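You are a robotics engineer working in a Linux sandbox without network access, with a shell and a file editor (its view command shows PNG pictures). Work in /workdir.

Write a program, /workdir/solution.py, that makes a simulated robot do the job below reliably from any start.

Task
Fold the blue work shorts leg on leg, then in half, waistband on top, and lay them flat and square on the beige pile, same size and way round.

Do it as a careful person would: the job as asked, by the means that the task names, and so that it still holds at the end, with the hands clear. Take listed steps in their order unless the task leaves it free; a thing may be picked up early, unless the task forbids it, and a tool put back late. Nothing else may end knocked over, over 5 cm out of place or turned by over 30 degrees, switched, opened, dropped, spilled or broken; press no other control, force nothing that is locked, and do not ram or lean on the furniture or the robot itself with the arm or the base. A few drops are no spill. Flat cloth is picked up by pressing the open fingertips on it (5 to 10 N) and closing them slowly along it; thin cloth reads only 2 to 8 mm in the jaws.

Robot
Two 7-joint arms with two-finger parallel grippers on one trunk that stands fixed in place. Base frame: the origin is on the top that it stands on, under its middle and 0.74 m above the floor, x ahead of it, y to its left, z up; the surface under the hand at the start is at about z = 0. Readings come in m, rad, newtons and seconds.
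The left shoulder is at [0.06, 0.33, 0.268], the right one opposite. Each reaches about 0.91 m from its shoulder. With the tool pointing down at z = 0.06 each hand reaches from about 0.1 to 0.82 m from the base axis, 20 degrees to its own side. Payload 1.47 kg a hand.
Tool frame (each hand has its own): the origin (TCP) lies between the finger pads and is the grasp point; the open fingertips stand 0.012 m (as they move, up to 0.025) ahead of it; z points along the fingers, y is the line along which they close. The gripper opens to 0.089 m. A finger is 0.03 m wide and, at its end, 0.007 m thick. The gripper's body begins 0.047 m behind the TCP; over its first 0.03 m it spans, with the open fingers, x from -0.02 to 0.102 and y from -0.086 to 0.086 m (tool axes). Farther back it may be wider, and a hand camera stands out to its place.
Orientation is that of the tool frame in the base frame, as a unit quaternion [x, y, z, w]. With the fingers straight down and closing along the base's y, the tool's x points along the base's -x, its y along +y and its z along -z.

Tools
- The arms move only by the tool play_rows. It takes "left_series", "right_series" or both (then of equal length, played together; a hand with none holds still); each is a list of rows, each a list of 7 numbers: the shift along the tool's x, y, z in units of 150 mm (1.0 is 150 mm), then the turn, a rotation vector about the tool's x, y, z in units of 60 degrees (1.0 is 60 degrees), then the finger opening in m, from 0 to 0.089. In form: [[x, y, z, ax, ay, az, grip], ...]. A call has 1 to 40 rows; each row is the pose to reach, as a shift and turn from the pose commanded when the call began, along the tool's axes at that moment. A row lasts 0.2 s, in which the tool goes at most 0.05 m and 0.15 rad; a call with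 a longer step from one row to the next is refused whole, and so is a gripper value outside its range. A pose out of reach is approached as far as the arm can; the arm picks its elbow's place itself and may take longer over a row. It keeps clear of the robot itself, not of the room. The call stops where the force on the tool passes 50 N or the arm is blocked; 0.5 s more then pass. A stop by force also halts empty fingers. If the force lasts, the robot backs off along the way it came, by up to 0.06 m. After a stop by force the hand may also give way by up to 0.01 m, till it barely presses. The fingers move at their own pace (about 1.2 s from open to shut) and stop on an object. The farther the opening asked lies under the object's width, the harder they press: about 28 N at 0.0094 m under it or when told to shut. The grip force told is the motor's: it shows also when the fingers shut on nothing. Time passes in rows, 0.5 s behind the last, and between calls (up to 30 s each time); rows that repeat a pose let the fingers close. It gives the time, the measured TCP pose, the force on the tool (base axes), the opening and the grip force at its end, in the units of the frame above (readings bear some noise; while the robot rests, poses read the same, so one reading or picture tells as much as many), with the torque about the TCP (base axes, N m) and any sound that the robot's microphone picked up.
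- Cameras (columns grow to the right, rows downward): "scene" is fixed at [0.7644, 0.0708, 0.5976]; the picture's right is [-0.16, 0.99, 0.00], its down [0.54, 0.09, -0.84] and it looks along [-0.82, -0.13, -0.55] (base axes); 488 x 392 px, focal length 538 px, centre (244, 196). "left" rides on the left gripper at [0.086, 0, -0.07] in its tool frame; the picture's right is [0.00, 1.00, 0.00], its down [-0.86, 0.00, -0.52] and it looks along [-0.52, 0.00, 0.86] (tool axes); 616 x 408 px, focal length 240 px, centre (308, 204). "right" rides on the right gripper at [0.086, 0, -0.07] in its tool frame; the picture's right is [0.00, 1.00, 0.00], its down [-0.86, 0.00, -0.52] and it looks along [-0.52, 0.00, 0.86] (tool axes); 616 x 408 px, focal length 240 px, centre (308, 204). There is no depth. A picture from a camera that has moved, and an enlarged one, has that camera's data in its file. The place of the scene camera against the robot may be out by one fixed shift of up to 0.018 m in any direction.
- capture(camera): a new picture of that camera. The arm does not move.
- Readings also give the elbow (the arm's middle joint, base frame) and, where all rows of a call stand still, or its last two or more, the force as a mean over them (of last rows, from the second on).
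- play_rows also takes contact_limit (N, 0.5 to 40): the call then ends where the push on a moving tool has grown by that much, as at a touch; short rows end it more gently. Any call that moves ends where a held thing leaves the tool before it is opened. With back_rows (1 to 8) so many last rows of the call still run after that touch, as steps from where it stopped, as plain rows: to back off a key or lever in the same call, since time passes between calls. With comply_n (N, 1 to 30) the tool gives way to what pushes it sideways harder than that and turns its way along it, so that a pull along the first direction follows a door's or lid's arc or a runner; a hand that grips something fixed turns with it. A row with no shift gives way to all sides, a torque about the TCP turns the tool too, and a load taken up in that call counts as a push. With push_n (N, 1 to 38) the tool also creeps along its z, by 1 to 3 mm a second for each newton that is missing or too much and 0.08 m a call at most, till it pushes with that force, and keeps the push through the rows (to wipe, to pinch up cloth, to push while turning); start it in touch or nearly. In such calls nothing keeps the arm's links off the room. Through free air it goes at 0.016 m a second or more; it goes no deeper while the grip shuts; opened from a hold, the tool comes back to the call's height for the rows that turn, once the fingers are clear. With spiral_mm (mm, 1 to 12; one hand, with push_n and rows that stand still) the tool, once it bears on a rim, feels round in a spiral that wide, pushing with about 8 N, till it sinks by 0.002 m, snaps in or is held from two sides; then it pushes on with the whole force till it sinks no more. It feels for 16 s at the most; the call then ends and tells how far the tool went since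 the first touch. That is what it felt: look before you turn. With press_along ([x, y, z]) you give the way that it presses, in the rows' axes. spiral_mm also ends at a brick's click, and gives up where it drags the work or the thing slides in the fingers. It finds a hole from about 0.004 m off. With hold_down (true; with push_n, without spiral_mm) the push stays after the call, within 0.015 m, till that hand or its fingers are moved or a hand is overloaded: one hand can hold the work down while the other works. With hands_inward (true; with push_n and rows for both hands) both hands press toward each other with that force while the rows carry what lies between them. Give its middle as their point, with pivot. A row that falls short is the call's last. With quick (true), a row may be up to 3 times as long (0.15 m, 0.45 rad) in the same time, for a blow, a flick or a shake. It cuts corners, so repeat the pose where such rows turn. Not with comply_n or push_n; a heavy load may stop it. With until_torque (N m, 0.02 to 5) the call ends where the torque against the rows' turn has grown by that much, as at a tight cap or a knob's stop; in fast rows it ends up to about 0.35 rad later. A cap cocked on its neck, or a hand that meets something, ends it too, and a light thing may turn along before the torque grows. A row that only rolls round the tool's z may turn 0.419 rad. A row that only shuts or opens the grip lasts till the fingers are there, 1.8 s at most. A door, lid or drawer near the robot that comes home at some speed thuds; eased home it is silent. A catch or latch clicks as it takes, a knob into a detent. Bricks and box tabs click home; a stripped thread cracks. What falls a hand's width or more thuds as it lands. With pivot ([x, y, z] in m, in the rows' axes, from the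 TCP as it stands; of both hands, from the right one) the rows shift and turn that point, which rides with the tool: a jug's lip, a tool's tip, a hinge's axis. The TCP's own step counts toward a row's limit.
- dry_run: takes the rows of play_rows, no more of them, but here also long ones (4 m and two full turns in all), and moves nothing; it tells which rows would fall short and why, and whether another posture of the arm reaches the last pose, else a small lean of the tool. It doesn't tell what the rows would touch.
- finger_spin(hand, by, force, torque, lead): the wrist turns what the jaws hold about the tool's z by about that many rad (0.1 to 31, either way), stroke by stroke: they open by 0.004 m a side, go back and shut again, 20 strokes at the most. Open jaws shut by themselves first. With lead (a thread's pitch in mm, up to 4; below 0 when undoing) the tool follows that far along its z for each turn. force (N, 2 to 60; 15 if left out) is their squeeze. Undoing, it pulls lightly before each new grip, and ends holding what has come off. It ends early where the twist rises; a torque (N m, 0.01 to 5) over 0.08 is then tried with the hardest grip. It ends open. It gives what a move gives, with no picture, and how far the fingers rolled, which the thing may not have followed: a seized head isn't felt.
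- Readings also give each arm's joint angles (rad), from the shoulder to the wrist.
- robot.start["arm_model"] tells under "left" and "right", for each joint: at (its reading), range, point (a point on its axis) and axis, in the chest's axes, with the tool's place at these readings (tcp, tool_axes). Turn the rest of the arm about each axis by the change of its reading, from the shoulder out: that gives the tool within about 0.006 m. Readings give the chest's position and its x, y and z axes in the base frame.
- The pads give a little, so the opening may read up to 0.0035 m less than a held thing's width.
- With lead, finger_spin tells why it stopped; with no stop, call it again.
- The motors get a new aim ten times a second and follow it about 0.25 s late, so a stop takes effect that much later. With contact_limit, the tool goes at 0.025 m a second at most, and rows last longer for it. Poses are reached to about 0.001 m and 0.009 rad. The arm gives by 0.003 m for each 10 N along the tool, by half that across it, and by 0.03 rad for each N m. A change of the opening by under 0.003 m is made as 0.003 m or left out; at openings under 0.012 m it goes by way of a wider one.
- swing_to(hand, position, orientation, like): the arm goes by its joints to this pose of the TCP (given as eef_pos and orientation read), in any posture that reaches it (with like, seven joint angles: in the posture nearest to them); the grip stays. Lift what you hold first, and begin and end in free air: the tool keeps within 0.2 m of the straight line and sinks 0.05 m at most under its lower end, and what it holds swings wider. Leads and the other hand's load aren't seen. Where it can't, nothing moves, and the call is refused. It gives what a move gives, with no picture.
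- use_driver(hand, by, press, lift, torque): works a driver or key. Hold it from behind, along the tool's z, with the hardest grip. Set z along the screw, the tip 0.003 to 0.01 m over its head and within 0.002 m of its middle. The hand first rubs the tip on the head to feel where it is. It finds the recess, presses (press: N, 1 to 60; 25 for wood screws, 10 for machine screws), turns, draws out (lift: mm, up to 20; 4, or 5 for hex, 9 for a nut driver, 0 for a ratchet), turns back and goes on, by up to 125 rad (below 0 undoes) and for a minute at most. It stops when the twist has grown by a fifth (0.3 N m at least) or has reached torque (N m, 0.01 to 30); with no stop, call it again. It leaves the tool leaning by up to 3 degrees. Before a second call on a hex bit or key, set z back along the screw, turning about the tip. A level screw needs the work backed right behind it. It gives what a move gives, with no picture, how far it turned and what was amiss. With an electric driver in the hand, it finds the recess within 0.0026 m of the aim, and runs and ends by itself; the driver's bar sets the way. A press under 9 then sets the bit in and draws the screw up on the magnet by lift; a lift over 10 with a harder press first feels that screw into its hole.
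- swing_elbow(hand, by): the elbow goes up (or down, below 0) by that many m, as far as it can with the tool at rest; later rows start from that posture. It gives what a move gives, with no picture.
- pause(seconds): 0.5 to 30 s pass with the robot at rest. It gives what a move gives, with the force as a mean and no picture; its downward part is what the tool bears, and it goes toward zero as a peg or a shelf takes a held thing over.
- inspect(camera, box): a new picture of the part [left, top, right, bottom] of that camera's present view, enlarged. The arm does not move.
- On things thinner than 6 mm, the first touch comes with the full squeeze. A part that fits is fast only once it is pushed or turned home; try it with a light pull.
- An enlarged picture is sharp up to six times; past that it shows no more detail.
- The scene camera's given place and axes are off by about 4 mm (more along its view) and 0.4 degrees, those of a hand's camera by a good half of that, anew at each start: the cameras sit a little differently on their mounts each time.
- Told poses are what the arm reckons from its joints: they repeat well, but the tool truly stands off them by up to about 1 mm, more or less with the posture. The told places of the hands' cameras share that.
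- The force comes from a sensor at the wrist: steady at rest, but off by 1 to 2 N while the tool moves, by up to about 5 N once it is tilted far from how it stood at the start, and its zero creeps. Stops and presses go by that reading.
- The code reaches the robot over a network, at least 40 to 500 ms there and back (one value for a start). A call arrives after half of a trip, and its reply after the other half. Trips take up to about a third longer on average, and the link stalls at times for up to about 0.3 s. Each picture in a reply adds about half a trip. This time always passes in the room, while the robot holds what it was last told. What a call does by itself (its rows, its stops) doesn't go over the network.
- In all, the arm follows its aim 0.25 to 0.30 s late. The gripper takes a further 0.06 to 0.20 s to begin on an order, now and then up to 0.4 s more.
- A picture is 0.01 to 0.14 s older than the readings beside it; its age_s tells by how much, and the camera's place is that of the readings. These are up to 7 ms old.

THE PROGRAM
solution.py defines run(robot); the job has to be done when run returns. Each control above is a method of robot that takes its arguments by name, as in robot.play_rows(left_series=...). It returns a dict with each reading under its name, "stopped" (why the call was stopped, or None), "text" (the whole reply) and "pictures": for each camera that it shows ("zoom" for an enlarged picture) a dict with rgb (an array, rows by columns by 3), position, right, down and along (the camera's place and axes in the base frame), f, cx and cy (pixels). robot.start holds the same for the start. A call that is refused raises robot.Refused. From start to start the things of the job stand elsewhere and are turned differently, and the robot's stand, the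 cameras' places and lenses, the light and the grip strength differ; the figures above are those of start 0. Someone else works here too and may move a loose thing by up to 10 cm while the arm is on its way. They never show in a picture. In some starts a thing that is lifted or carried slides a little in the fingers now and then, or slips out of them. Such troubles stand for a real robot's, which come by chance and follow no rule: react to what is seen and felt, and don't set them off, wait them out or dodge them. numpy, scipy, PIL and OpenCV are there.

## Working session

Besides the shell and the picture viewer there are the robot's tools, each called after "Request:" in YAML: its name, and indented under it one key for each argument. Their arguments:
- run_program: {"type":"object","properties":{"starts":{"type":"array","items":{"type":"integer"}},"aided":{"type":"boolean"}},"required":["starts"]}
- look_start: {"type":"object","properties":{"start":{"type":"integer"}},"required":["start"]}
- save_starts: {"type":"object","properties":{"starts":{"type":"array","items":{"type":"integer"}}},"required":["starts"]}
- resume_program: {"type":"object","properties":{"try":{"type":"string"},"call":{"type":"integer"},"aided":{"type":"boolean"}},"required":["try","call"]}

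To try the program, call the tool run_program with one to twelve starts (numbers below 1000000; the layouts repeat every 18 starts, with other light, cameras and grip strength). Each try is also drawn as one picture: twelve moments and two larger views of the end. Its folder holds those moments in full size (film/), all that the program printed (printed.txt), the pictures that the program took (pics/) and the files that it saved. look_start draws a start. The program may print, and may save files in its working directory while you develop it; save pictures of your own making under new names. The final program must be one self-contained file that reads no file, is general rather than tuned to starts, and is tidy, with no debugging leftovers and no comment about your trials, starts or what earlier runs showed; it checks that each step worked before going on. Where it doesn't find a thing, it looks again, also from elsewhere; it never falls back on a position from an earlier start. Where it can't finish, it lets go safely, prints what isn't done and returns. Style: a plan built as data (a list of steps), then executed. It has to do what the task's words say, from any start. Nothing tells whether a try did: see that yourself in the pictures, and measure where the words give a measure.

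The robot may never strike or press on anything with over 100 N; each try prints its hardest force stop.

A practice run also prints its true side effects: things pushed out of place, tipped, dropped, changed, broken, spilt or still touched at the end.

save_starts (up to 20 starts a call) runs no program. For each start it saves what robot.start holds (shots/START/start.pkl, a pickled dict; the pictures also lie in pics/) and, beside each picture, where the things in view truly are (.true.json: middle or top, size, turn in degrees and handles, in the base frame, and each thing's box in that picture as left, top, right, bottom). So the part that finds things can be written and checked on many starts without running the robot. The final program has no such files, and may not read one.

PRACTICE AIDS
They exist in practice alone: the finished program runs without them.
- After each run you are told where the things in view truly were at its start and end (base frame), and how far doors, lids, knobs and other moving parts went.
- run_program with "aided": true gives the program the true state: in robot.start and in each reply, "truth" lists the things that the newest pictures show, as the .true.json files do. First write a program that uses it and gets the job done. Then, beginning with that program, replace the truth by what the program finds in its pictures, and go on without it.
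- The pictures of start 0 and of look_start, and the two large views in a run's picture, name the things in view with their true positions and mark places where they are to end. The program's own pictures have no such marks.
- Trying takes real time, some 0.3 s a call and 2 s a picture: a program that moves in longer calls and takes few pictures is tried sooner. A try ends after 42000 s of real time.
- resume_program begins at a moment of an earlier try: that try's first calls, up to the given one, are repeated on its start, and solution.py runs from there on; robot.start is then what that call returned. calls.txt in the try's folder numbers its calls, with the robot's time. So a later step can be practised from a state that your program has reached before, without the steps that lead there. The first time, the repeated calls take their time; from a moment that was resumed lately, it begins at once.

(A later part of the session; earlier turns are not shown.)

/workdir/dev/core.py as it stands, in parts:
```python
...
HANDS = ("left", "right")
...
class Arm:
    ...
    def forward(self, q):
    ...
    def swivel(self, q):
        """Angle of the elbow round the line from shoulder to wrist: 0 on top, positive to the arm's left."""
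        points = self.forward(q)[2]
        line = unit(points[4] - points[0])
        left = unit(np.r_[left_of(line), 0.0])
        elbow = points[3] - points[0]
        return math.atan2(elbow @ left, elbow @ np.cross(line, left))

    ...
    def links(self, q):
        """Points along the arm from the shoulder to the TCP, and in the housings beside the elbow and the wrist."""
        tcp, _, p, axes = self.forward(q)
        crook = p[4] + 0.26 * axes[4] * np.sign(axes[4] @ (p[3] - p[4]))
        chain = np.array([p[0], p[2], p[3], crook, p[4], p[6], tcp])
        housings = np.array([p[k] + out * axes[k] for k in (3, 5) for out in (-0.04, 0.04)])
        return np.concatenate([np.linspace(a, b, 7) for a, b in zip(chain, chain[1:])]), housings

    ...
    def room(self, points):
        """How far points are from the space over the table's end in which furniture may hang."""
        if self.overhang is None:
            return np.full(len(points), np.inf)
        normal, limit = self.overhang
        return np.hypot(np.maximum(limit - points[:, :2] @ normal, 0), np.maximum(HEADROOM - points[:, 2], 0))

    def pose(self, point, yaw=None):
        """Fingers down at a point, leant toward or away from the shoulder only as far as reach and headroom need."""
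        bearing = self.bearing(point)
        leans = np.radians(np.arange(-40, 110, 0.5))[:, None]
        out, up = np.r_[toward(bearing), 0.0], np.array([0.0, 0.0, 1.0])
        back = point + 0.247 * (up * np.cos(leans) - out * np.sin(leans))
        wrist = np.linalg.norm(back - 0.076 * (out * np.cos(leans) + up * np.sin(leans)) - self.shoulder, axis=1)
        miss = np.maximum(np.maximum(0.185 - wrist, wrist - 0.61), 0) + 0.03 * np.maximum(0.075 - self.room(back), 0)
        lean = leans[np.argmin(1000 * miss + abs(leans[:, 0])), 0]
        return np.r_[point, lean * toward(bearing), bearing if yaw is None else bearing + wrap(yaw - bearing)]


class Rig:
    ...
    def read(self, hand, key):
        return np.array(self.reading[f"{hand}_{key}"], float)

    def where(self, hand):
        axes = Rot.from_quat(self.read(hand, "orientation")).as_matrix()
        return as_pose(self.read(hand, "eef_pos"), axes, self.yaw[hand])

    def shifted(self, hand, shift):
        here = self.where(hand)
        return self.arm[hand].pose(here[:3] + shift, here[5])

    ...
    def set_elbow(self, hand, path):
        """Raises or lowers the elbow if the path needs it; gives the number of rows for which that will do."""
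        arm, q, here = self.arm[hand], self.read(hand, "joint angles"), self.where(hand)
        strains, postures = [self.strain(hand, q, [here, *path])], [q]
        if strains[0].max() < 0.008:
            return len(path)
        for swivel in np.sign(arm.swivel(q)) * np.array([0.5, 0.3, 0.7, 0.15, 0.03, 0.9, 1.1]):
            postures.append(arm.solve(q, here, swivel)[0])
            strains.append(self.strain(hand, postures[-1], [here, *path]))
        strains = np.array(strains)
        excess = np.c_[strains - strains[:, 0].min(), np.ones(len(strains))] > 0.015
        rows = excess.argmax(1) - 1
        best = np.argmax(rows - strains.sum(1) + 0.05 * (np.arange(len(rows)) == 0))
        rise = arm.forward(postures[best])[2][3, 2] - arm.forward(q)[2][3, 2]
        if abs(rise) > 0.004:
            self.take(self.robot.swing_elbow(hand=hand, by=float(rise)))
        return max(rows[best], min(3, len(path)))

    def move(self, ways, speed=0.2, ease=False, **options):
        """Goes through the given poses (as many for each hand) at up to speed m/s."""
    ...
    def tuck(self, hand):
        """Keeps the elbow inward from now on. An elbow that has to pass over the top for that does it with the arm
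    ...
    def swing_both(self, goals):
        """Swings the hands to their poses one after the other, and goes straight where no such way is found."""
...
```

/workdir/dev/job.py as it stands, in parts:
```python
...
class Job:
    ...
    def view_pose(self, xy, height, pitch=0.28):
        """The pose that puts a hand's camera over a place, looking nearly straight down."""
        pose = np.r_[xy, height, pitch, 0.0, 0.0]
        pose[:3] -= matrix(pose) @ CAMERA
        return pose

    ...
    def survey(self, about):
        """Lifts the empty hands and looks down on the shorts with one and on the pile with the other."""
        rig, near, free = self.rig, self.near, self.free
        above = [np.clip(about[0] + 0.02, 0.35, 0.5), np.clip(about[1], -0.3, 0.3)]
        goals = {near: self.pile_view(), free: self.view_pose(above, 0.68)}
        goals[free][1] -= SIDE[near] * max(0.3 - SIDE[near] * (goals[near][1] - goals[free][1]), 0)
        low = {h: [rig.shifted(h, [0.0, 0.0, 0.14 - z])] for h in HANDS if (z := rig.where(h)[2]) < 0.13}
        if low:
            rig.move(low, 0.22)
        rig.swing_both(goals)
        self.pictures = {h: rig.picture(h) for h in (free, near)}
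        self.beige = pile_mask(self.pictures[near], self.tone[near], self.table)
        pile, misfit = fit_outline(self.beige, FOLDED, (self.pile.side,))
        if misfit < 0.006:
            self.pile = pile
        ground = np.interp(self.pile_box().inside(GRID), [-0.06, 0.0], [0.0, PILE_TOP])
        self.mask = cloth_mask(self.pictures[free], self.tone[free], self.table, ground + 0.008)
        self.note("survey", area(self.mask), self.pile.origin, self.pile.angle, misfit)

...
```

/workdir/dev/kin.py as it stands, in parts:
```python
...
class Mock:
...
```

```bash
cd /workdir; cat >> /tmp/clear.py <<'E'
    if os.environ.get("W"):
        a0,b0=eval(os.environ["W"]); h=os.environ.get("H","left"); a=job.arm[h]
        for tag,t,q,err in m.trace:
            if a0<=t<=b0 and h in err:
                tcp,tool,P,X=a.forward(q[h]); L,H=a.links(q[h]); R=a.room(np.r_[L,H])
                print(tag,'%.1f'%t,'tcp',tcp.round(2),'el',P[3].round(2),'wr',P[4].round(2),'room %.3f'%R.min(),R.argmin(),'pole %.2f'%np.linalg.norm(L[:,:2]-MAST,axis=1).min(),'sw %.2f'%a.swivel(q[h]),q[h].round(1))
        print(m.swings)
E
W="(118,132)" N=2 python3 /tmp/clear.py 7 | tail -n +4; W="(186,202)" N=2 python3 /tmp/clear.py 11 | tail -n +4;  W="(73,79)" N=2 python3 /tmp/clear.py 2 | tail -n +4
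```

```text
waist 118.4 tcp [ 0.65 -0.11  0.51] el [0.16 0.18 0.5 ] wr [0.45 0.01 0.61] room 0.147 43 pole 0.24 sw -0.48 [-2.  -0.5  2.3  1.1  0.6  0.8 -1.2]
waist 118.6 tcp [ 0.65 -0.11  0.48] el [0.16 0.18 0.5 ] wr [0.45 0.01 0.61] room 0.150 43 pole 0.23 sw -0.49 [-1.9 -0.5  2.3  1.1  0.6  0.9 -1.2]
waist 118.8 tcp [ 0.64 -0.11  0.44] el [0.16 0.17 0.5 ] wr [0.46 0.   0.59] room 0.157 43 pole 0.23 sw -0.49 [-1.9 -0.6  2.3  1.1  0.6  1.  -1.2]
waist 119.0 tcp [ 0.63 -0.11  0.41] el [0.17 0.17 0.49] wr [ 0.46 -0.01  0.58] room 0.165 43 pole 0.23 sw -0.50 [-2.  -0.6  2.3  1.1  0.6  1.1 -1.2]
waist 119.2 tcp [ 0.62 -0.11  0.37] el [0.18 0.16 0.48] wr [ 0.47 -0.02  0.56] room 0.176 43 pole 0.23 sw -0.52 [-2.  -0.6  2.3  1.1  0.6  1.1 -1.2]
waist 119.4 tcp [ 0.6  -0.11  0.34] el [0.17 0.16 0.49] wr [ 0.46 -0.02  0.54] room 0.179 43 pole 0.22 sw -0.51 [-1.9 -0.6  2.3  1.2  0.5  1.2 -1.1]
waist 119.6 tcp [ 0.57 -0.11  0.31] el [0.15 0.16 0.5 ] wr [ 0.44 -0.03  0.52] room 0.172 43 pole 0.22 sw -0.47 [-1.8 -0.6  2.3  1.3  0.5  1.1 -1.1]
waist 119.8 tcp [ 0.54 -0.11  0.29] el [0.13 0.16 0.51] wr [ 0.42 -0.03  0.5 ] room 0.165 43 pole 0.21 sw -0.43 [-1.7 -0.5  2.3  1.5  0.5  1.1 -1.1]
waist 120.0 tcp [ 0.51 -0.11  0.26] el [0.11 0.17 0.51] wr [ 0.4  -0.03  0.48] room 0.159 43 pole 0.21 sw -0.40 [-1.7 -0.5  2.2  1.6  0.4  1.  -1.1]
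waist 120.2 tcp [ 0.49 -0.11  0.24] el [0.1  0.17 0.52] wr [ 0.38 -0.04  0.46] room 0.155 6 pole 0.21 sw -0.38 [-1.6 -0.5  2.2  1.7  0.4  1.  -1. ]
waist 120.4 tcp [ 0.46 -0.11  0.21] el [0.09 0.18 0.52] wr [ 0.36 -0.04  0.44] room 0.149 6 pole 0.20 sw -0.36 [-1.5 -0.4  2.2  1.8  0.4  0.9 -1. ]
waist 120.6 tcp [ 0.43 -0.11  0.18] el [0.09 0.18 0.52] wr [ 0.34 -0.04  0.42] room 0.145 6 pole 0.19 sw -0.34 [-1.5 -0.4  2.2  1.8  0.4  0.9 -0.9]
waist 120.8 tcp [ 0.4  -0.11  0.16] el [0.08 0.18 0.52] wr [ 0.32 -0.05  0.4 ] room 0.144 6 pole 0.19 sw -0.34 [-1.4 -0.4  2.3  1.9  0.4  0.9 -0.9]
waist 121.0 tcp [ 0.37 -0.11  0.13] el [0.07 0.17 0.52] wr [ 0.3  -0.05  0.37] room 0.145 6 pole 0.18 sw -0.33 [-1.4 -0.4  2.3  2.   0.4  0.9 -0.9]
waist 121.2 tcp [ 0.34 -0.11  0.11] el [0.07 0.17 0.52] wr [ 0.28 -0.06  0.35] room 0.149 6 pole 0.16 sw -0.33 [-1.4 -0.4  2.3  2.   0.4  0.8 -0.9]
waist 121.4 tcp [ 0.31 -0.11  0.09] el [0.06 0.17 0.52] wr [ 0.25 -0.06  0.33] room 0.148 6 pole 0.15 sw -0.32 [-1.3 -0.4  2.3  2.1  0.4  0.8 -0.8]
waist 121.6 tcp [ 0.28 -0.11  0.07] el [0.05 0.17 0.52] wr [ 0.22 -0.05  0.32] room 0.141 6 pole 0.14 sw -0.30 [-1.3 -0.4  2.3  2.1  0.5  0.7 -0.8]
waist 121.8 tcp [ 0.24 -0.11  0.05] el [0.04 0.17 0.52] wr [ 0.19 -0.05  0.3 ] room 0.136 6 pole 0.12 sw -0.29 [-1.2 -0.4  2.4  2.2  0.5  0.7 -0.7]
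waist 122.0 tcp [ 0.22 -0.11  0.04] el [0.03 0.18 0.52] wr [ 0.17 -0.05  0.29] room 0.135 6 pole 0.11 sw -0.28 [-1.1 -0.4  2.4  2.2  0.5  0.6 -0.7]
waist 122.2 tcp [ 0.2  -0.11  0.04] el [0.03 0.18 0.52] wr [ 0.16 -0.05  0.28] room 0.134 6 pole 0.11 sw -0.28 [-1.1 -0.4  2.4  2.3  0.5  0.6 -0.7]
waist 123.2 tcp [ 0.2  -0.11  0.04] el [0.03 0.18 0.52] wr [ 0.16 -0.05  0.28] room 0.134 6 pole 0.11 sw -0.28 [-1.1 -0.4  2.4  2.3  0.5  0.6 -0.7]
waist 124.2 tcp [ 0.18 -0.11  0.04] el [0.02 0.18 0.52] wr [ 0.14 -0.05  0.28] room 0.127 6 pole 0.10 sw -0.27 [-1.1 -0.4  2.4  2.3  0.5  0.6 -0.6]
waist 124.4 tcp [ 0.16 -0.11  0.04] el [0.02 0.19 0.53] wr [ 0.12 -0.04  0.28] room 0.121 6 pole 0.10 sw -0.26 [-1.  -0.4  2.4  2.3  0.5  0.6 -0.6]
waist 125.4 tcp [ 0.16 -0.11  0.07] el [0.02 0.21 0.54] wr [ 0.13 -0.04  0.32] room 0.094 6 pole 0.11 sw -0.22 [-1.  -0.3  2.3  2.3  0.3  0.7 -0.5]
waist 125.6 tcp [ 0.16 -0.11  0.11] el [0.04 0.24 0.55] wr [ 0.14 -0.04  0.35] room 0.070 6 pole 0.13 sw -0.16 [-0.9 -0.2  2.2  2.3  0.2  0.8 -0.4]
waist 125.8 tcp [ 0.16 -0.11  0.14] el [0.05 0.26 0.56] wr [ 0.14 -0.04  0.39] room 0.051 6 pole 0.14 sw -0.08 [-0.9 -0.1  2.2  2.2  0.1  0.8 -0.3]
waist 126.6 tcp [ 0.2  -0.08  0.13] el [0.04 0.25 0.55] wr [ 0.16 -0.03  0.38] room 0.061 6 pole 0.15 sw -0.16 [-0.8 -0.2  2.   2.2  0.1  0.9 -0.2]
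waist 126.6 tcp [ 0.24 -0.06  0.13] el [0.03 0.24 0.55] wr [ 0.19 -0.03  0.38] room 0.071 6 pole 0.15 sw -0.24 [-0.7 -0.2  1.8  2.2  0.1  1.  -0.2]
waist 126.6 tcp [ 0.27 -0.03  0.14] el [0.01 0.23 0.55] wr [ 0.2  -0.02  0.39] room 0.080 6 pole 0.15 sw -0.32 [-0.6 -0.3  1.7  2.2  0.2  1.  -0.1]
waist 126.6 tcp [ 0.29 -0.01  0.16] el [-0.    0.23  0.54] wr [ 0.22 -0.01  0.41] room 0.087 6 pole 0.15 sw -0.40 [-0.5 -0.4  1.5  2.2  0.2  1.1 -0. ]
waist 126.6 tcp [0.31 0.02 0.19] el [-0.02  0.23  0.54] wr [0.23 0.01 0.44] room 0.093 6 pole 0.15 sw -0.48 [-0.4 -0.4  1.3  2.2  0.2  1.1  0. ]
waist 126.6 tcp [0.32 0.04 0.23] el [-0.04  0.24  0.53] wr [0.23 0.03 0.47] room 0.089 43 pole 0.15 sw -0.55 [-0.4 -0.5  1.2  2.2  0.2  1.2  0.1]
waist 126.6 tcp [0.33 0.06 0.26] el [-0.06  0.25  0.53] wr [0.23 0.05 0.5 ] room 0.082 43 pole 0.16 sw -0.61 [-0.3 -0.6  1.   2.2  0.2  1.3  0.2]
waist 126.6 tcp [0.33 0.08 0.3 ] el [-0.08  0.26  0.52] wr [0.22 0.08 0.54] room 0.076 43 pole 0.17 sw -0.66 [-0.2 -0.7  0.8  2.2  0.2  1.3  0.2]
waist 126.6 tcp [0.32 0.1  0.34] el [-0.1   0.28  0.52] wr [0.21 0.11 0.57] room 0.074 43 pole 0.19 sw -0.69 [-0.1 -0.7  0.7  2.2  0.3  1.4  0.3]
waist 126.6 tcp [0.31 0.12 0.38] el [-0.11  0.3   0.51] wr [0.19 0.15 0.61] room 0.080 43 pole 0.22 sw -0.70 [-0.  -0.8  0.5  2.2  0.3  1.5  0.4]
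[('hang', -0.04), ('hang', -0.059), ('hang', 0.044), ('hang', -0.033), ('wide', 0.024), ('wide', -0.02), ('waist', -0.04), ('waist', -0.039), ('waist', 0.021), ('pile', -0.04), ('pile', -0.017), ('pile', -0.015), ('pile', -0.044)]
pile 186.2 tcp [ 0.45 -0.05  0.35] el [0.08 0.14 0.49] wr [ 0.38 -0.02  0.6 ] room 0.190 43 pole 0.16 sw -0.87 [-1.4 -0.7  1.6  1.4  0.7  1.7  1.9]
pile 186.4 tcp [ 0.45 -0.05  0.36] el [0.08 0.14 0.49] wr [ 0.38 -0.02  0.61] room 0.188 43 pole 0.16 sw -0.87 [-1.4 -0.7  1.6  1.3  0.7  1.7  1.9]
pile 187.4 tcp [ 0.44 -0.04  0.36] el [0.07 0.14 0.5 ] wr [ 0.37 -0.02  0.61] room 0.183 43 pole 0.16 sw -0.86 [-1.4 -0.7  1.6  1.4  0.7  1.7  1.9]
pile 187.6 tcp [ 0.43 -0.03  0.36] el [0.06 0.15 0.51] wr [ 0.35 -0.    0.61] room 0.172 43 pole 0.15 sw -0.83 [-1.2 -0.6  1.5  1.5  0.6  1.7  1.9]
pile 187.8 tcp [ 0.41 -0.01  0.36] el [0.03 0.17 0.51] wr [0.33 0.02 0.61] room 0.157 43 pole 0.15 sw -0.81 [-1.1 -0.6  1.4  1.6  0.6  1.7  1.9]
pile 188.0 tcp [0.38 0.01 0.36] el [0.   0.18 0.52] wr [0.31 0.04 0.6 ] room 0.147 43 pole 0.14 sw -0.82 [-0.9 -0.6  1.2  1.7  0.6  1.6  1.9]
pile 188.2 tcp [0.36 0.03 0.36] el [-0.02  0.18  0.51] wr [0.29 0.05 0.6 ] room 0.142 43 pole 0.13 sw -0.86 [-0.8 -0.7  1.1  1.8  0.6  1.7  1.8]
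pile 188.4 tcp [0.34 0.06 0.36] el [-0.05  0.19  0.5 ] wr [0.27 0.07 0.6 ] room 0.142 43 pole 0.13 sw -0.91 [-0.7 -0.7  1.   1.9  0.6  1.7  1.8]
pile 188.6 tcp [0.32 0.08 0.36] el [-0.07  0.19  0.5 ] wr [0.25 0.09 0.6 ] room 0.143 43 pole 0.14 sw -0.97 [-0.6 -0.8  0.9  2.   0.6  1.7  1.8]
pile 188.8 tcp [0.3  0.1  0.36] el [-0.09  0.2   0.48] wr [0.23 0.11 0.6 ] room 0.146 43 pole 0.14 sw -1.02 [-0.5 -0.9  0.8  2.1  0.6  1.7  1.7]
pile 189.0 tcp [0.28 0.12 0.35] el [-0.11  0.2   0.47] wr [0.21 0.13 0.6 ] room 0.150 43 pole 0.15 sw -1.07 [-0.5 -0.9  0.7  2.2  0.6  1.8  1.7]
pile 189.2 tcp [0.26 0.14 0.35] el [-0.13  0.21  0.46] wr [0.18 0.14 0.6 ] room 0.156 45 pole 0.16 sw -1.12 [-0.4 -1.   0.6  2.2  0.5  1.8  1.7]
pile 189.4 tcp [0.24 0.16 0.35] el [-0.15  0.21  0.45] wr [0.16 0.16 0.6 ] room 0.138 45 pole 0.17 sw -1.18 [-0.4 -1.1  0.6  2.3  0.5  1.8  1.6]
pile 189.6 tcp [0.22 0.18 0.35] el [-0.16  0.22  0.43] wr [0.14 0.18 0.6 ] room 0.119 45 pole 0.18 sw -1.25 [-0.4 -1.1  0.5  2.3  0.5  1.9  1.6]
pile 189.8 tcp [0.2  0.2  0.35] el [-0.18  0.23  0.42] wr [0.12 0.2  0.6 ] room 0.100 45 pole 0.20 sw -1.32 [-0.3 -1.2  0.4  2.4  0.4  1.9  1.6]
pile 190.0 tcp [0.18 0.22 0.35] el [-0.19  0.23  0.4 ] wr [0.1  0.22 0.6 ] room 0.081 45 pole 0.21 sw -1.42 [-0.3 -1.3  0.4  2.4  0.4  2.   1.6]
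pile 191.0 tcp [0.17 0.23 0.35] el [-0.19  0.24  0.39] wr [0.09 0.23 0.6 ] room 0.072 45 pole 0.22 sw -1.49 [-0.3 -1.3  0.3  2.4  0.3  2.   1.6]
pile 191.2 tcp [0.16 0.24 0.35] el [-0.2   0.24  0.38] wr [0.08 0.24 0.6 ] room 0.063 45 pole 0.23 sw -1.57 [-0.3 -1.3  0.3  2.4  0.3  2.   1.5]
pile 191.4 tcp [0.14 0.26 0.35] el [-0.2   0.25  0.37] wr [0.07 0.25 0.6 ] room 0.050 45 pole 0.24 sw -1.70 [-0.3 -1.4  0.2  2.5  0.3  2.   1.5]
pile 192.4 tcp [0.14 0.26 0.35] el [-0.21  0.25  0.37] wr [0.06 0.25 0.6 ] room 0.047 45 pole 0.24 sw -1.75 [-0.3 -1.4  0.2  2.5  0.3  2.1  1.5]
pile 192.6 tcp [0.14 0.26 0.35] el [-0.21  0.25  0.37] wr [0.06 0.26 0.6 ] room 0.044 45 pole 0.25 sw -1.79 [-0.3 -1.4  0.2  2.5  0.2  2.1  1.5]
pile 193.6 tcp [0.14 0.26 0.34] el [-0.21  0.25  0.37] wr [0.06 0.26 0.59] room 0.045 45 pole 0.25 sw -1.73 [-0.3 -1.4  0.2  2.5  0.2  2.   1.5]
pile 193.8 tcp [0.15 0.26 0.33] el [-0.21  0.25  0.37] wr [0.07 0.26 0.58] room 0.049 45 pole 0.24 sw -1.61 [-0.3 -1.4  0.2  2.5  0.3  2.   1.5]
pile 194.0 tcp [0.16 0.27 0.31] el [-0.21  0.24  0.37] wr [0.09 0.26 0.56] room 0.059 45 pole 0.24 sw -1.44 [-0.3 -1.4  0.3  2.6  0.3  1.9  1.5]
pile 194.2 tcp [0.18 0.27 0.3 ] el [-0.2   0.24  0.37] wr [0.1  0.26 0.54] room 0.073 45 pole 0.24 sw -1.29 [-0.3 -1.4  0.3  2.6  0.3  1.9  1.5]
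pile 194.4 tcp [0.19 0.27 0.28] el [-0.2   0.24  0.38] wr [0.12 0.26 0.53] room 0.086 45 pole 0.24 sw -1.14 [-0.3 -1.4  0.3  2.7  0.3  1.8  1.5]
pile 194.6 tcp [0.21 0.27 0.26] el [-0.19  0.24  0.39] wr [0.13 0.26 0.51] room 0.100 45 pole 0.23 sw -1.02 [-0.3 -1.3  0.4  2.7  0.3  1.7  1.5]
pile 194.8 tcp [0.23 0.27 0.25] el [-0.19  0.23  0.4 ] wr [0.15 0.26 0.49] room 0.114 45 pole 0.23 sw -0.92 [-0.3 -1.3  0.4  2.7  0.4  1.6  1.5]
pile 195.0 tcp [0.24 0.27 0.23] el [-0.18  0.23  0.42] wr [0.17 0.26 0.48] room 0.128 45 pole 0.22 sw -0.83 [-0.3 -1.2  0.4  2.8  0.4  1.5  1.5]
pile 195.2 tcp [0.26 0.27 0.22] el [-0.16  0.23  0.43] wr [0.18 0.26 0.46] room 0.143 45 pole 0.22 sw -0.76 [-0.3 -1.1  0.5  2.8  0.4  1.5  1.4]
pile 195.4 tcp [0.28 0.27 0.2 ] el [-0.15  0.23  0.45] wr [0.2  0.26 0.45] room 0.152 43 pole 0.21 sw -0.70 [-0.4 -1.1  0.5  2.8  0.4  1.4  1.4]
pile 195.6 tcp [0.29 0.27 0.19] el [-0.13  0.22  0.47] wr [0.22 0.26 0.43] room 0.137 43 pole 0.21 sw -0.64 [-0.4 -1.   0.6  2.8  0.5  1.3  1.4]
pile 195.8 tcp [0.31 0.27 0.17] el [-0.11  0.22  0.49] wr [0.23 0.26 0.42] room 0.122 43 pole 0.21 sw -0.58 [-0.4 -0.9  0.6  2.8  0.5  1.2  1.4]
pile 196.0 tcp [0.33 0.27 0.16] el [-0.08  0.23  0.51] wr [0.25 0.26 0.4 ] room 0.107 43 pole 0.22 sw -0.52 [-0.4 -0.8  0.6  2.8  0.5  1.1  1.4]
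pile 196.2 tcp [0.34 0.28 0.14] el [-0.05  0.23  0.52] wr [0.27 0.26 0.39] room 0.094 43 pole 0.22 sw -0.46 [-0.5 -0.7  0.7  2.8  0.5  1.   1.4]
pile 196.4 tcp [0.36 0.28 0.12] el [-0.02  0.24  0.54] wr [0.28 0.26 0.37] room 0.081 43 pole 0.24 sw -0.40 [-0.5 -0.5  0.8  2.7  0.5  0.9  1.4]
pile 196.6 tcp [0.38 0.28 0.11] el [0.01 0.25 0.55] wr [0.3  0.26 0.35] room 0.067 43 pole 0.25 sw -0.33 [-0.6 -0.4  0.8  2.7  0.4  0.8  1.5]
pile 196.8 tcp [0.39 0.28 0.09] el [0.04 0.26 0.56] wr [0.32 0.27 0.34] room 0.051 43 pole 0.27 sw -0.24 [-0.7 -0.3  0.9  2.7  0.4  0.7  1.5]
pile 199.8 tcp [0.4  0.28 0.09] el [0.04 0.15 0.5 ] wr [0.33 0.24 0.33] room 0.177 43 pole 0.16 sw -0.69 [-1.2 -0.7  1.4  2.6  0.9  0.9  1.1]
pile 200.0 tcp [0.4  0.28 0.08] el [0.05 0.15 0.5 ] wr [0.34 0.24 0.33] room 0.175 43 pole 0.16 sw -0.67 [-1.2 -0.7  1.4  2.6  0.9  0.9  1.1]
pile 200.2 tcp [0.41 0.28 0.08] el [0.06 0.15 0.51] wr [0.34 0.24 0.32] room 0.173 43 pole 0.16 sw -0.66 [-1.3 -0.6  1.4  2.6  0.9  0.9  1.1]
pile 201.2 tcp [0.41 0.28 0.08] el [0.06 0.15 0.51] wr [0.34 0.24 0.32] room 0.173 43 pole 0.16 sw -0.66 [-1.3 -0.6  1.4  2.6  0.9  0.9  1.1]
[('hang', -0.036), ('hang', -0.06), ('hang', 0.041), ('hang', -0.025), ('wide', 0.023), ('waist', -0.036), ('waist', -0.043), ('waist', -0.02), ('waist', 0.02), ('pile', -0.016), ('pile', -0.057)]
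wide 73.4 tcp [0.41 0.46 0.46] el [0.04 0.32 0.56] wr [0.34 0.44 0.71] room 0.120 34 pole 0.30 sw -0.00 [-0.4 -0.2  0.   1.6  0.   1.8  0.4]
wide 74.4 tcp [0.43 0.46 0.46] el [0.04 0.32 0.57] wr [0.35 0.43 0.7 ] room 0.115 34 pole 0.31 sw -0.00 [-0.4 -0.2  0.   1.6  0.   1.7  0.4]
wide 74.6 tcp [0.46 0.46 0.45] el [0.05 0.33 0.57] wr [0.36 0.43 0.69] room 0.104 34 pole 0.31 sw -0.01 [-0.4 -0.2  0.   1.6  0.   1.6  0.4]
wide 74.8 tcp [0.5  0.45 0.45] el [0.06 0.33 0.57] wr [0.38 0.42 0.68] room 0.088 34 pole 0.32 sw -0.01 [-0.3 -0.2  0.   1.6  0.   1.5  0.4]
wide 75.0 tcp [0.54 0.45 0.44] el [0.08 0.33 0.57] wr [0.4  0.42 0.66] room 0.073 34 pole 0.32 sw -0.01 [-0.3 -0.1  0.1  1.7  0.   1.3  0.5]
wide 75.2 tcp [0.59 0.44 0.44] el [0.09 0.34 0.56] wr [0.43 0.41 0.64] room 0.061 34 pole 0.33 sw -0.01 [-0.3 -0.1  0.1  1.7  0.   1.2  0.5]
wide 75.4 tcp [0.62 0.44 0.43] el [0.11 0.34 0.56] wr [0.44 0.41 0.62] room 0.055 34 pole 0.34 sw -0.00 [-0.3 -0.   0.1  1.6  0.   1.1  0.5]
wide 75.6 tcp [0.63 0.44 0.43] el [0.11 0.34 0.56] wr [0.45 0.41 0.61] room 0.054 34 pole 0.34 sw -0.00 [-0.3  0.   0.1  1.6 -0.   1.   0.5]
wide 76.6 tcp [0.62 0.44 0.42] el [0.11 0.34 0.56] wr [0.45 0.41 0.61] room 0.062 34 pole 0.34 sw -0.00 [-0.3 -0.   0.1  1.7  0.   1.   0.5]
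wide 76.8 tcp [0.61 0.44 0.4 ] el [0.1  0.34 0.56] wr [0.45 0.41 0.59] room 0.079 34 pole 0.34 sw -0.00 [-0.3 -0.   0.1  1.7  0.   1.   0.5]
wide 77.0 tcp [0.59 0.44 0.36] el [0.1  0.34 0.56] wr [0.44 0.41 0.57] room 0.105 33 pole 0.33 sw -0.01 [-0.3 -0.   0.1  1.8  0.   1.   0.5]
wide 77.2 tcp [0.57 0.45 0.34] el [0.08 0.33 0.56] wr [0.42 0.41 0.55] room 0.132 32 pole 0.32 sw -0.01 [-0.3 -0.1  0.1  1.9  0.   1.   0.5]
wide 77.4 tcp [0.54 0.45 0.31] el [0.06 0.33 0.57] wr [0.4  0.42 0.53] room 0.159 45 pole 0.32 sw -0.01 [-0.3 -0.2  0.1  2.1  0.   1.   0.4]
wide 77.6 tcp [0.51 0.45 0.29] el [0.05 0.32 0.57] wr [0.38 0.42 0.51] room 0.182 45 pole 0.31 sw -0.02 [-0.3 -0.2  0.1  2.2  0.   0.9  0.4]
wide 77.8 tcp [0.48 0.45 0.26] el [0.03 0.32 0.56] wr [0.36 0.42 0.49] room 0.205 45 pole 0.30 sw -0.01 [-0.3 -0.3  0.   2.3  0.   0.9  0.4]
wide 78.0 tcp [0.45 0.46 0.23] el [0.02 0.31 0.56] wr [0.34 0.42 0.46] room 0.229 45 pole 0.30 sw -0.01 [-0.3 -0.3  0.   2.4  0.   0.9  0.4]
wide 78.2 tcp [0.42 0.46 0.21] el [0.01 0.31 0.56] wr [0.32 0.42 0.44] room 0.254 45 pole 0.29 sw -0.00 [-0.4 -0.4  0.   2.5  0.   0.9  0.3]
wide 78.4 tcp [0.39 0.46 0.18] el [-0.    0.31  0.56] wr [0.3  0.43 0.42] room 0.279 45 pole 0.29 sw 0.01 [-0.4 -0.4 -0.   2.6  0.   0.8  0.3]
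wide 78.6 tcp [0.37 0.46 0.16] el [-0.01  0.3   0.56] wr [0.28 0.43 0.4 ] room 0.304 45 pole 0.29 sw 0.02 [-0.4 -0.4 -0.   2.7  0.   0.8  0.3]
wide 78.8 tcp [0.34 0.47 0.13] el [-0.02  0.3   0.55] wr [0.26 0.43 0.37] room 0.329 45 pole 0.28 sw 0.03 [-0.4 -0.5 -0.1  2.8 -0.   0.8  0.3]Traceback (most recent call last):
  File "/tmp/clear.py", line 29, in <module>
    print(m.swings)
          ^^^^^^^^
AttributeError: 'Mock' object has no attribute 'swings'
```

```bash
cd /workdir; python3 - <<'E'
p='dev/core.py'; s=open(p).read()
s=s.replace("np.maximum(0.075 - self.room(back), 0)","np.maximum(0.105 - self.room(back), 0)")
s=s.replace('''        excess = np.c_[strains - strains[:, 0].min(), np.ones(len(strains))] > 0.015
''','''        least = np.minimum(np.minimum.accumulate(strains, axis=1), strains[:, 0].min())
        excess = np.c_[strains - least, np.ones(len(strains))] > 0.02
''')
s=s.replace("min(3, len(path)))","min(2, len(path)))")
open(p,'w').write(s)
p='dev/job.py'; s=open(p).read()
s=s.replace('''        low = {h: [rig.shifted(h, [0.0, 0.0, 0.14 - z])] for h in HANDS if (z := rig.where(h)[2]) < 0.13}
        if low:
            rig.move(low, 0.22)
''','''        low = {h: p for h in HANDS if (p := rig.where(h))[2] < 0.13}
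        if low:
            rig.move({h: [rig.shifted(h, [0.0, 0.0, 0.035]), rig.shifted(h, [max(0.26 - p[0], 0), 0.0, 0.14 - p[2]])]
                      for h, p in low.items()}, 0.22)
''')
open(p,'w').write(s)
E
sed -i 's/print(m.swings)/print(getattr(m,"swings",[]))/' /tmp/clear.py
(for l in 7 11 3 4 0 2; do N=2 python3 /tmp/clear.py $l > /tmp/c$l.txt 2>&1 & done; wait); cat /tmp/c{7,11,3,4,0,2}.txt
```

```text
LAYOUT 7 {'left'} t 210 ['Done: the shorts lie folded on the pile.'] swings 12
   l round r0.040@1 p0.14 e0.000 q0.1 | hang r0.082@67 p0.10 e0.000 q-0.3 | wide r0.073@92 p0.11 e0.000 q-0.3 | waist r0.078@125 p0.10 e0.000 q-0.2 | legs r0.080@167 p0.16 e0.000 q-0.7 | pile r0.076@197 p0.15 e0.000 q-0.4
   r round r0.476@7 p0.22 e0.000 q-0.3 | hang r0.493@13 p0.23 e0.000 q0.5 | wide r0.602@90 p0.26 e0.000 q0.4 | waist r0.586@124 p0.26 e0.000 q0.3 | legs r0.382@170 p0.21 e0.000 q0.9 | pile r0.366@195 p0.15 e0.000 q0.6
LAYOUT 11 {'left'} t 208 ['Done: the shorts lie folded on the pile.'] swings 11
   l round r0.040@1 p0.14 e0.000 q0.2 | hang r0.091@58 p0.09 e0.000 q-0.4 | wide r0.076@94 p0.11 e0.000 q-0.3 | waist r0.080@128 p0.10 e0.000 q-0.2 | legs r0.080@170 p0.16 e0.000 q-0.7 | pile r0.070@193 p0.10 e0.000 q-0.5
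   r round r0.476@7 p0.19 e0.000 q-0.7 | hang r0.492@13 p0.24 e0.000 q0.5 | wide r0.581@76 p0.26 e0.000 q0.4 | waist r0.586@127 p0.26 e0.000 q0.3 | legs r0.382@173 p0.21 e0.000 q0.9 | pile r0.310@191 p0.15 e0.000 q0.4
LAYOUT 3 {'left'} t 201 ['Done: the shorts lie folded on the pile.'] swings 8
   l round r0.066@1 p0.14 e0.000 q0.1 | hang r0.125@28 p0.10 e0.000 q-0.4 | wide r0.110@90 p0.12 e0.000 q-0.4 | waist r0.110@123 p0.10 e0.000 q-0.3 | legs r0.110@166 p0.16 e0.000 q-0.7 | pile r0.081@188 p0.13 e0.000 q-0.4
   r round r0.495@7 p0.09 e0.000 q-0.7 | hang r0.535@13 p0.24 e0.000 q0.5 | wide r0.639@93 p0.26 e0.000 q0.4 | waist r0.647@126 p0.27 e0.000 q0.3 | legs r0.423@169 p0.21 e0.000 q0.9 | pile r0.355@185 p0.18 e0.000 q0.5
LAYOUT 4 {'left'} t 202 ['Done: the shorts lie folded on the pile.'] swings 9
   l round r0.159@1 p0.14 e0.000 q0.1 | hang r0.200@28 p0.10 e0.000 q-0.3 | wide r0.205@89 p0.12 e0.000 q-0.5 | waist r0.205@123 p0.10 e0.000 q-0.4 | legs r0.204@146 p0.15 e0.000 q-0.7 | pile r0.134@186 p0.13 e0.000 q-0.3
   r round r0.621@7 p0.20 e0.000 q-0.5 | hang r0.630@13 p0.24 e0.000 q0.6 | wide r0.680@92 p0.24 e0.000 q0.3 | waist r0.687@126 p0.33 e0.000 q0.5 | legs r0.499@168 p0.24 e0.000 q1.1 | pile r0.359@186 p0.14 e0.000 q0.4
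LAYOUT 0 set() t 178 ['Done: the shorts lie folded on the pile.'] swings 0
   l round r0.781@0 p0.22 e0.000 q-0.5 | hang r0.703@18 p0.24 e0.000 q0.4 | wide r0.716@60 p0.30 e0.000 q0.4 | waist r0.724@106 p0.30 e0.000 q0.7 | legs r0.503@148 p0.16 e0.000 q1.0 | pile r0.439@164 p0.16 e0.000 q0.7
   r round r0.211@3 p0.22 e0.000 q-0.5 | hang r0.214@22 p0.23 e0.000 q0.3 | wide r0.252@76 p0.23 e0.000 q0.5 | waist r0.252@103 p0.19 e0.000 q0.8 | legs r0.204@126 p0.29 e0.000 q-0.2 | pile r0.145@164 p0.17 e0.000 q-0.1
LAYOUT 2 set() t 186 ['Done: the shorts lie folded on the pile.'] swings 0
   l round r0.229@14 p0.14 e0.000 q0.2 | hang r0.094@31 p0.25 e0.000 q0.2 | wide r0.077@76 p0.24 e0.000 q-0.1 | waist r0.229@111 p0.29 e0.000 q0.6 | legs r0.207@117 p0.30 e0.000 q-0.3 | pile r0.169@173 p0.31 e0.000 q0.6
   r round r0.604@11 p0.22 e0.000 q-0.3 | hang r0.501@27 p0.24 e0.000 q0.2 | wide r0.469@76 p0.18 e0.000 q0.3 | waist r0.510@90 p0.15 e0.000 q0.4 | legs r0.314@156 p0.18 e0.000 q1.1 | pile r0.343@183 p0.16 e0.000 q0.9
```

```bash
cd /workdir; cat /tmp/tuck.py; ls shots
```

```text
import sys; sys.path.insert(0,'/workdir/dev')
from job import *
from kin import Mock
np.set_printoptions(precision=2,suppress=True,linewidth=200)
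for l in map(int,sys.argv[1:]):
  for tuck in (0,1):
    m=Mock(l); j=Job(m); r=j.rig
    if tuck: r.tuck('left')
    r.tucked={'left','right'}
    r.swing('left',j.view_pose([0.43,0.16],0.57,0.3))
    worst=(0,)
    for tag,t,q,err in m.trace:
        tcp,tool,P,A=r.arm['left'].forward(q['left']); a=A[3]
        top=P[3,2]+0.05+0.08*abs(a[2])
        ext=P[3,1]+0.08*abs(a[1])+0.03*math.sqrt(1-a[1]**2)
        L=r.arm['left'].links(q['left']); Lr=r.arm['right'].links(q['right'])
        if len(sys.argv)==2: print(q['left'],P[3],P[4],tcp,round(top,3),round(ext,3), round(np.linalg.norm(L[:,:2]-MAST,axis=1).min(),2), round(np.linalg.norm(L[:,None]-Lr,axis=-1).min(),2))
        if top>0.595: worst=max(worst,(round(ext,3),))
    print(l,tuck,worst)
0
1
10
11
115
12
13
133
14
15
151
16
162
164
165
166
169
17
173
178
187
191
2
25
29
3
4
43
47
5
6
61
65
7
79
8
9
97
```

```bash
cd /workdir; cat > /tmp/tuck.py <<'E'
import sys; sys.path.insert(0,'/workdir/dev')
from job import *
from kin import Mock
np.set_printoptions(precision=2,suppress=True,linewidth=200)
for l in map(int,sys.argv[1:]):
    m=Mock(l); j=Job(m); r=j.rig; A=Arm(m.start,'left'); A.overhang=(np.array([0,1.]),0.335)
    room=lambda q:A.room(np.concatenate(A.links(q))).min()
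    q0=m.q['left'].copy()
    for h in HANDS: r.tuck(h)
    order = sorted(HANDS, key=lambda h: SIDE[h] * r.where(h)[1])
    r.swing_both({h: j.view_pose([0.43, 0.16 * SIDE[h]], 0.57, 0.3) for h in order})
    R=np.array([room(q['left']) for tag,t,q,err in m.trace if 'left' in err])
    print(l,q0[:4],'start %.3f'%room(q0),'min %.3f'%R.min(),(1000*R).astype(int))
E
python3 /tmp/tuck.py 7 11 25 29 43 47 61 65 79 97 115 133 151 169 173 187 191
```

```text
7 [0.55 0.18 0.17 1.45] start 0.054 min 0.039 [ 48  48  54  44  40  39  39  41  47  57  72  91 113 116 117 113 108 102  95  88  81  74  70]
11 [0.54 0.21 0.22 1.59] start 0.058 min 0.039 [ 52  51  54  45  40  39  39  42  47  57  72  91 113 116 117 113 108 102  95  88  81  75  70]
25 [0.55 0.19 0.18 1.44] start 0.057 min 0.039 [ 50  50  55  45  40  39  39  42  47  57  72  92 113 116 118 113 108 102  95  88  81  75  70]
29 [0.79 0.34 0.03 1.52] start 0.094 min 0.039 [ 77  64  56  46  40  39  39  41  46  55  71  91 113 116 117 113 108 102  95  88  81  75  70]
43 [ 0.85  0.35 -0.04  1.46] start 0.097 min 0.039 [ 79  66  57  46  40  39  39  41  45  55  70  90 113 116 117 113 108 102  95  88  81  75  70]
47 [0.56 0.25 0.21 1.71] start 0.064 min 0.039 [ 56  53  54  45  40  39  39  42  47  57  72  91 113 116 117 113 108 102  95  88  81  75  70]
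61 [ 0.85 -0.08  0.11  1.73] start 0.036 min 0.039 [ 39  43  56  45  40  39  39  41  46  55  70  90 113 116 117 113 108 102  95  88  81  75  70]
65 [0.75 0.05 0.09 1.68] start 0.043 min 0.039 [ 44  48  55  45  40  39  39  41  46  56  71  91 113 116 117 113 108 102  95  88  81  75  70]
79 [0.76 0.08 0.1  1.65] start 0.045 min 0.039 [ 46  49  56  45  40  39  39  41  46  56  71  91 113 116 117 113 108 102  95  88  81  75  70]
97 [0.68 0.21 0.05 1.46] start 0.063 min 0.039 [ 55  53  56  45  40  39  39  41  46  56  71  91 113 116 117 113 108 102  95  88  81  75  70]
115 [0.71 0.33 0.11 1.52] start 0.086 min 0.039 [ 72  62  55  45  40  39  39  41  46  56  71  91 113 116 117 113 108 102  95  88  81  75  70]
133 [0.44 0.17 0.29 1.55] start 0.051 min 0.039 [ 47  48  53  44  40  39  39  42  47  57  73  92 113 116 117 113 108 102  95  88  81  75  70]
151 [0.48 0.16 0.23 1.71] start 0.050 min 0.039 [ 47  47  54  44  40  39  39  42  47  57  72  91 113 116 117 113 108 102  95  88  81  75  70]
169 [ 0.85 -0.09  0.11  1.74] start 0.035 min 0.039 [ 38  43  57  46  40  39  39  41  46  55  71  91 113 116 118 113 108 102  95  88  81  75  70]
173 [0.51 0.19 0.23 1.45] start 0.055 min 0.039 [ 49  49  54  44  40  39  39  41  47  57  72  91 113 116 117 113 108 102  95  88  81  75  70]
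187 [0.79 0.14 0.12 1.55] start 0.054 min 0.039 [ 52  53  56  45  40  39  39  41  46  56  71  91 113 116 117 113 108 102  95  88  81  75  70]
191 [0.7  0.3  0.1  1.57] start 0.080 min 0.039 [ 67  59  55  45  40  38  39  41  46  56  71  91 113 116 117 113 108 102  95  88  81  74  70]
```

```bash
cd /workdir; python3 - <<'E'
import glob,re,numpy as np
for f in sorted(glob.glob('runs/0*/log.txt')):
    P=[]
    for l in open(f):
        m=re.search(r'^\[(\d+) t([\d.]+)\] survey \S+ \[([^\]]*)\] (\S+) (\S+)',l)
        if m: P.append((float(m[2]),*map(float,m[3].split()),float(m[4])))
        m=re.search(r'^\[(\d+) t([\d.]+)\] round \[[^\]]*\] \[[^\]]*\] \[([^\]]*)\] (\S+)',l)
        if m: P.append((float(m[2]),*map(float,m[3].split()),float(m[4])))
    if len(P)>1:
        P=np.array(P); d=np.linalg.norm(np.diff(P[:,1:3],axis=0),axis=1)
        print(f[5:18],len(P),'max jump %.3f at t=%.0f'%(d.max(),P[d.argmax()+1,0]))
E
grep -il "someone\|moved by\|was moved" runs/*/printed.txt | head; tail -n 12 runs/018_start204/printed.txt | cut -c1-300
```

```text
15 s: unfold the shorts in the air
71 s: spread them with the waistband flat
98 s: lay them flat by the waistband
138 s: fold leg on leg
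trouble: the legs do not lie on each other
195 s: unfold the shorts in the air
293 s: spread them with the waistband flat
322 s: lay them flat by the waistband
366 s: fold leg on leg
418 s: fold them in half and lay them on the pile
446 s: check that they lie square on the pile
Done: the shorts lie folded on the pile.Traceback (most recent call last):
  File "<stdin>", line 8, in <module>
ValueError: could not convert string to float: '['
```

```bash
cd /workdir; python3 - <<'E'
import glob,re,numpy as np,pickle
for f in sorted(glob.glob('runs/0*/log.txt')):
    P=[]
    for l in open(f):
        try:
            m=re.search(r'^\[(\d+) t([\d.]+)\] survey \S+ \[([^\]]*)\] (\S+) (\S+)',l)
            if m: P.append((float(m[2]),*map(float,m[3].split()),float(m[4])))
            m=re.search(r'^\[(\d+) t([\d.]+)\] round \[[^\]]*\] \[[^\]]*\] \[([^\]]*)\] (\S+)',l)
            if m: P.append((float(m[2]),*map(float,m[3].split()),float(m[4])))
        except ValueError: pass
    if len(P)>1:
        P=np.array(P); d=np.linalg.norm(np.diff(P[:,1:3],axis=0),axis=1)
        print(f[5:18],len(P),'max jump %.3f at t=%.0f'%(d.max(),P[d.argmax()+1,0]))
E
```

```text
012_start126/ 3 max jump 0.021 at t=28
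012_start127/ 6 max jump 0.015 at t=100
012_start129/ 2 max jump 0.001 at t=140
012_start130/ 2 max jump 0.020 at t=144
012_start133/ 4 max jump 0.006 at t=88
012_start140/ 6 max jump 0.009 at t=136
013_start144/ 5 max jump 0.022 at t=120
013_start146/ 3 max jump 0.003 at t=87
013_start147/ 5 max jump 0.001 at t=84
013_start148/ 10 max jump 0.001 at t=89
013_start151/ 4 max jump 0.010 at t=88
013_start160/ 6 max jump 0.001 at t=116
016_start162/ 6 max jump 0.006 at t=87
016_start164/ 6 max jump 0.002 at t=122
016_start165/ 6 max jump 0.001 at t=109
016_start166/ 6 max jump 0.001 at t=136
016_start178/ 6 max jump 0.011 at t=85
018_start169/ 6 max jump 0.001 at t=117
018_start198/ 6 max jump 0.019 at t=90
018_start203/ 6 max jump 0.009 at t=100
018_start204/ 11 max jump 0.002 at t=322
018_start206/ 8 max jump 0.009 at t=116
018_start209/ 8 max jump 0.001 at t=274
```

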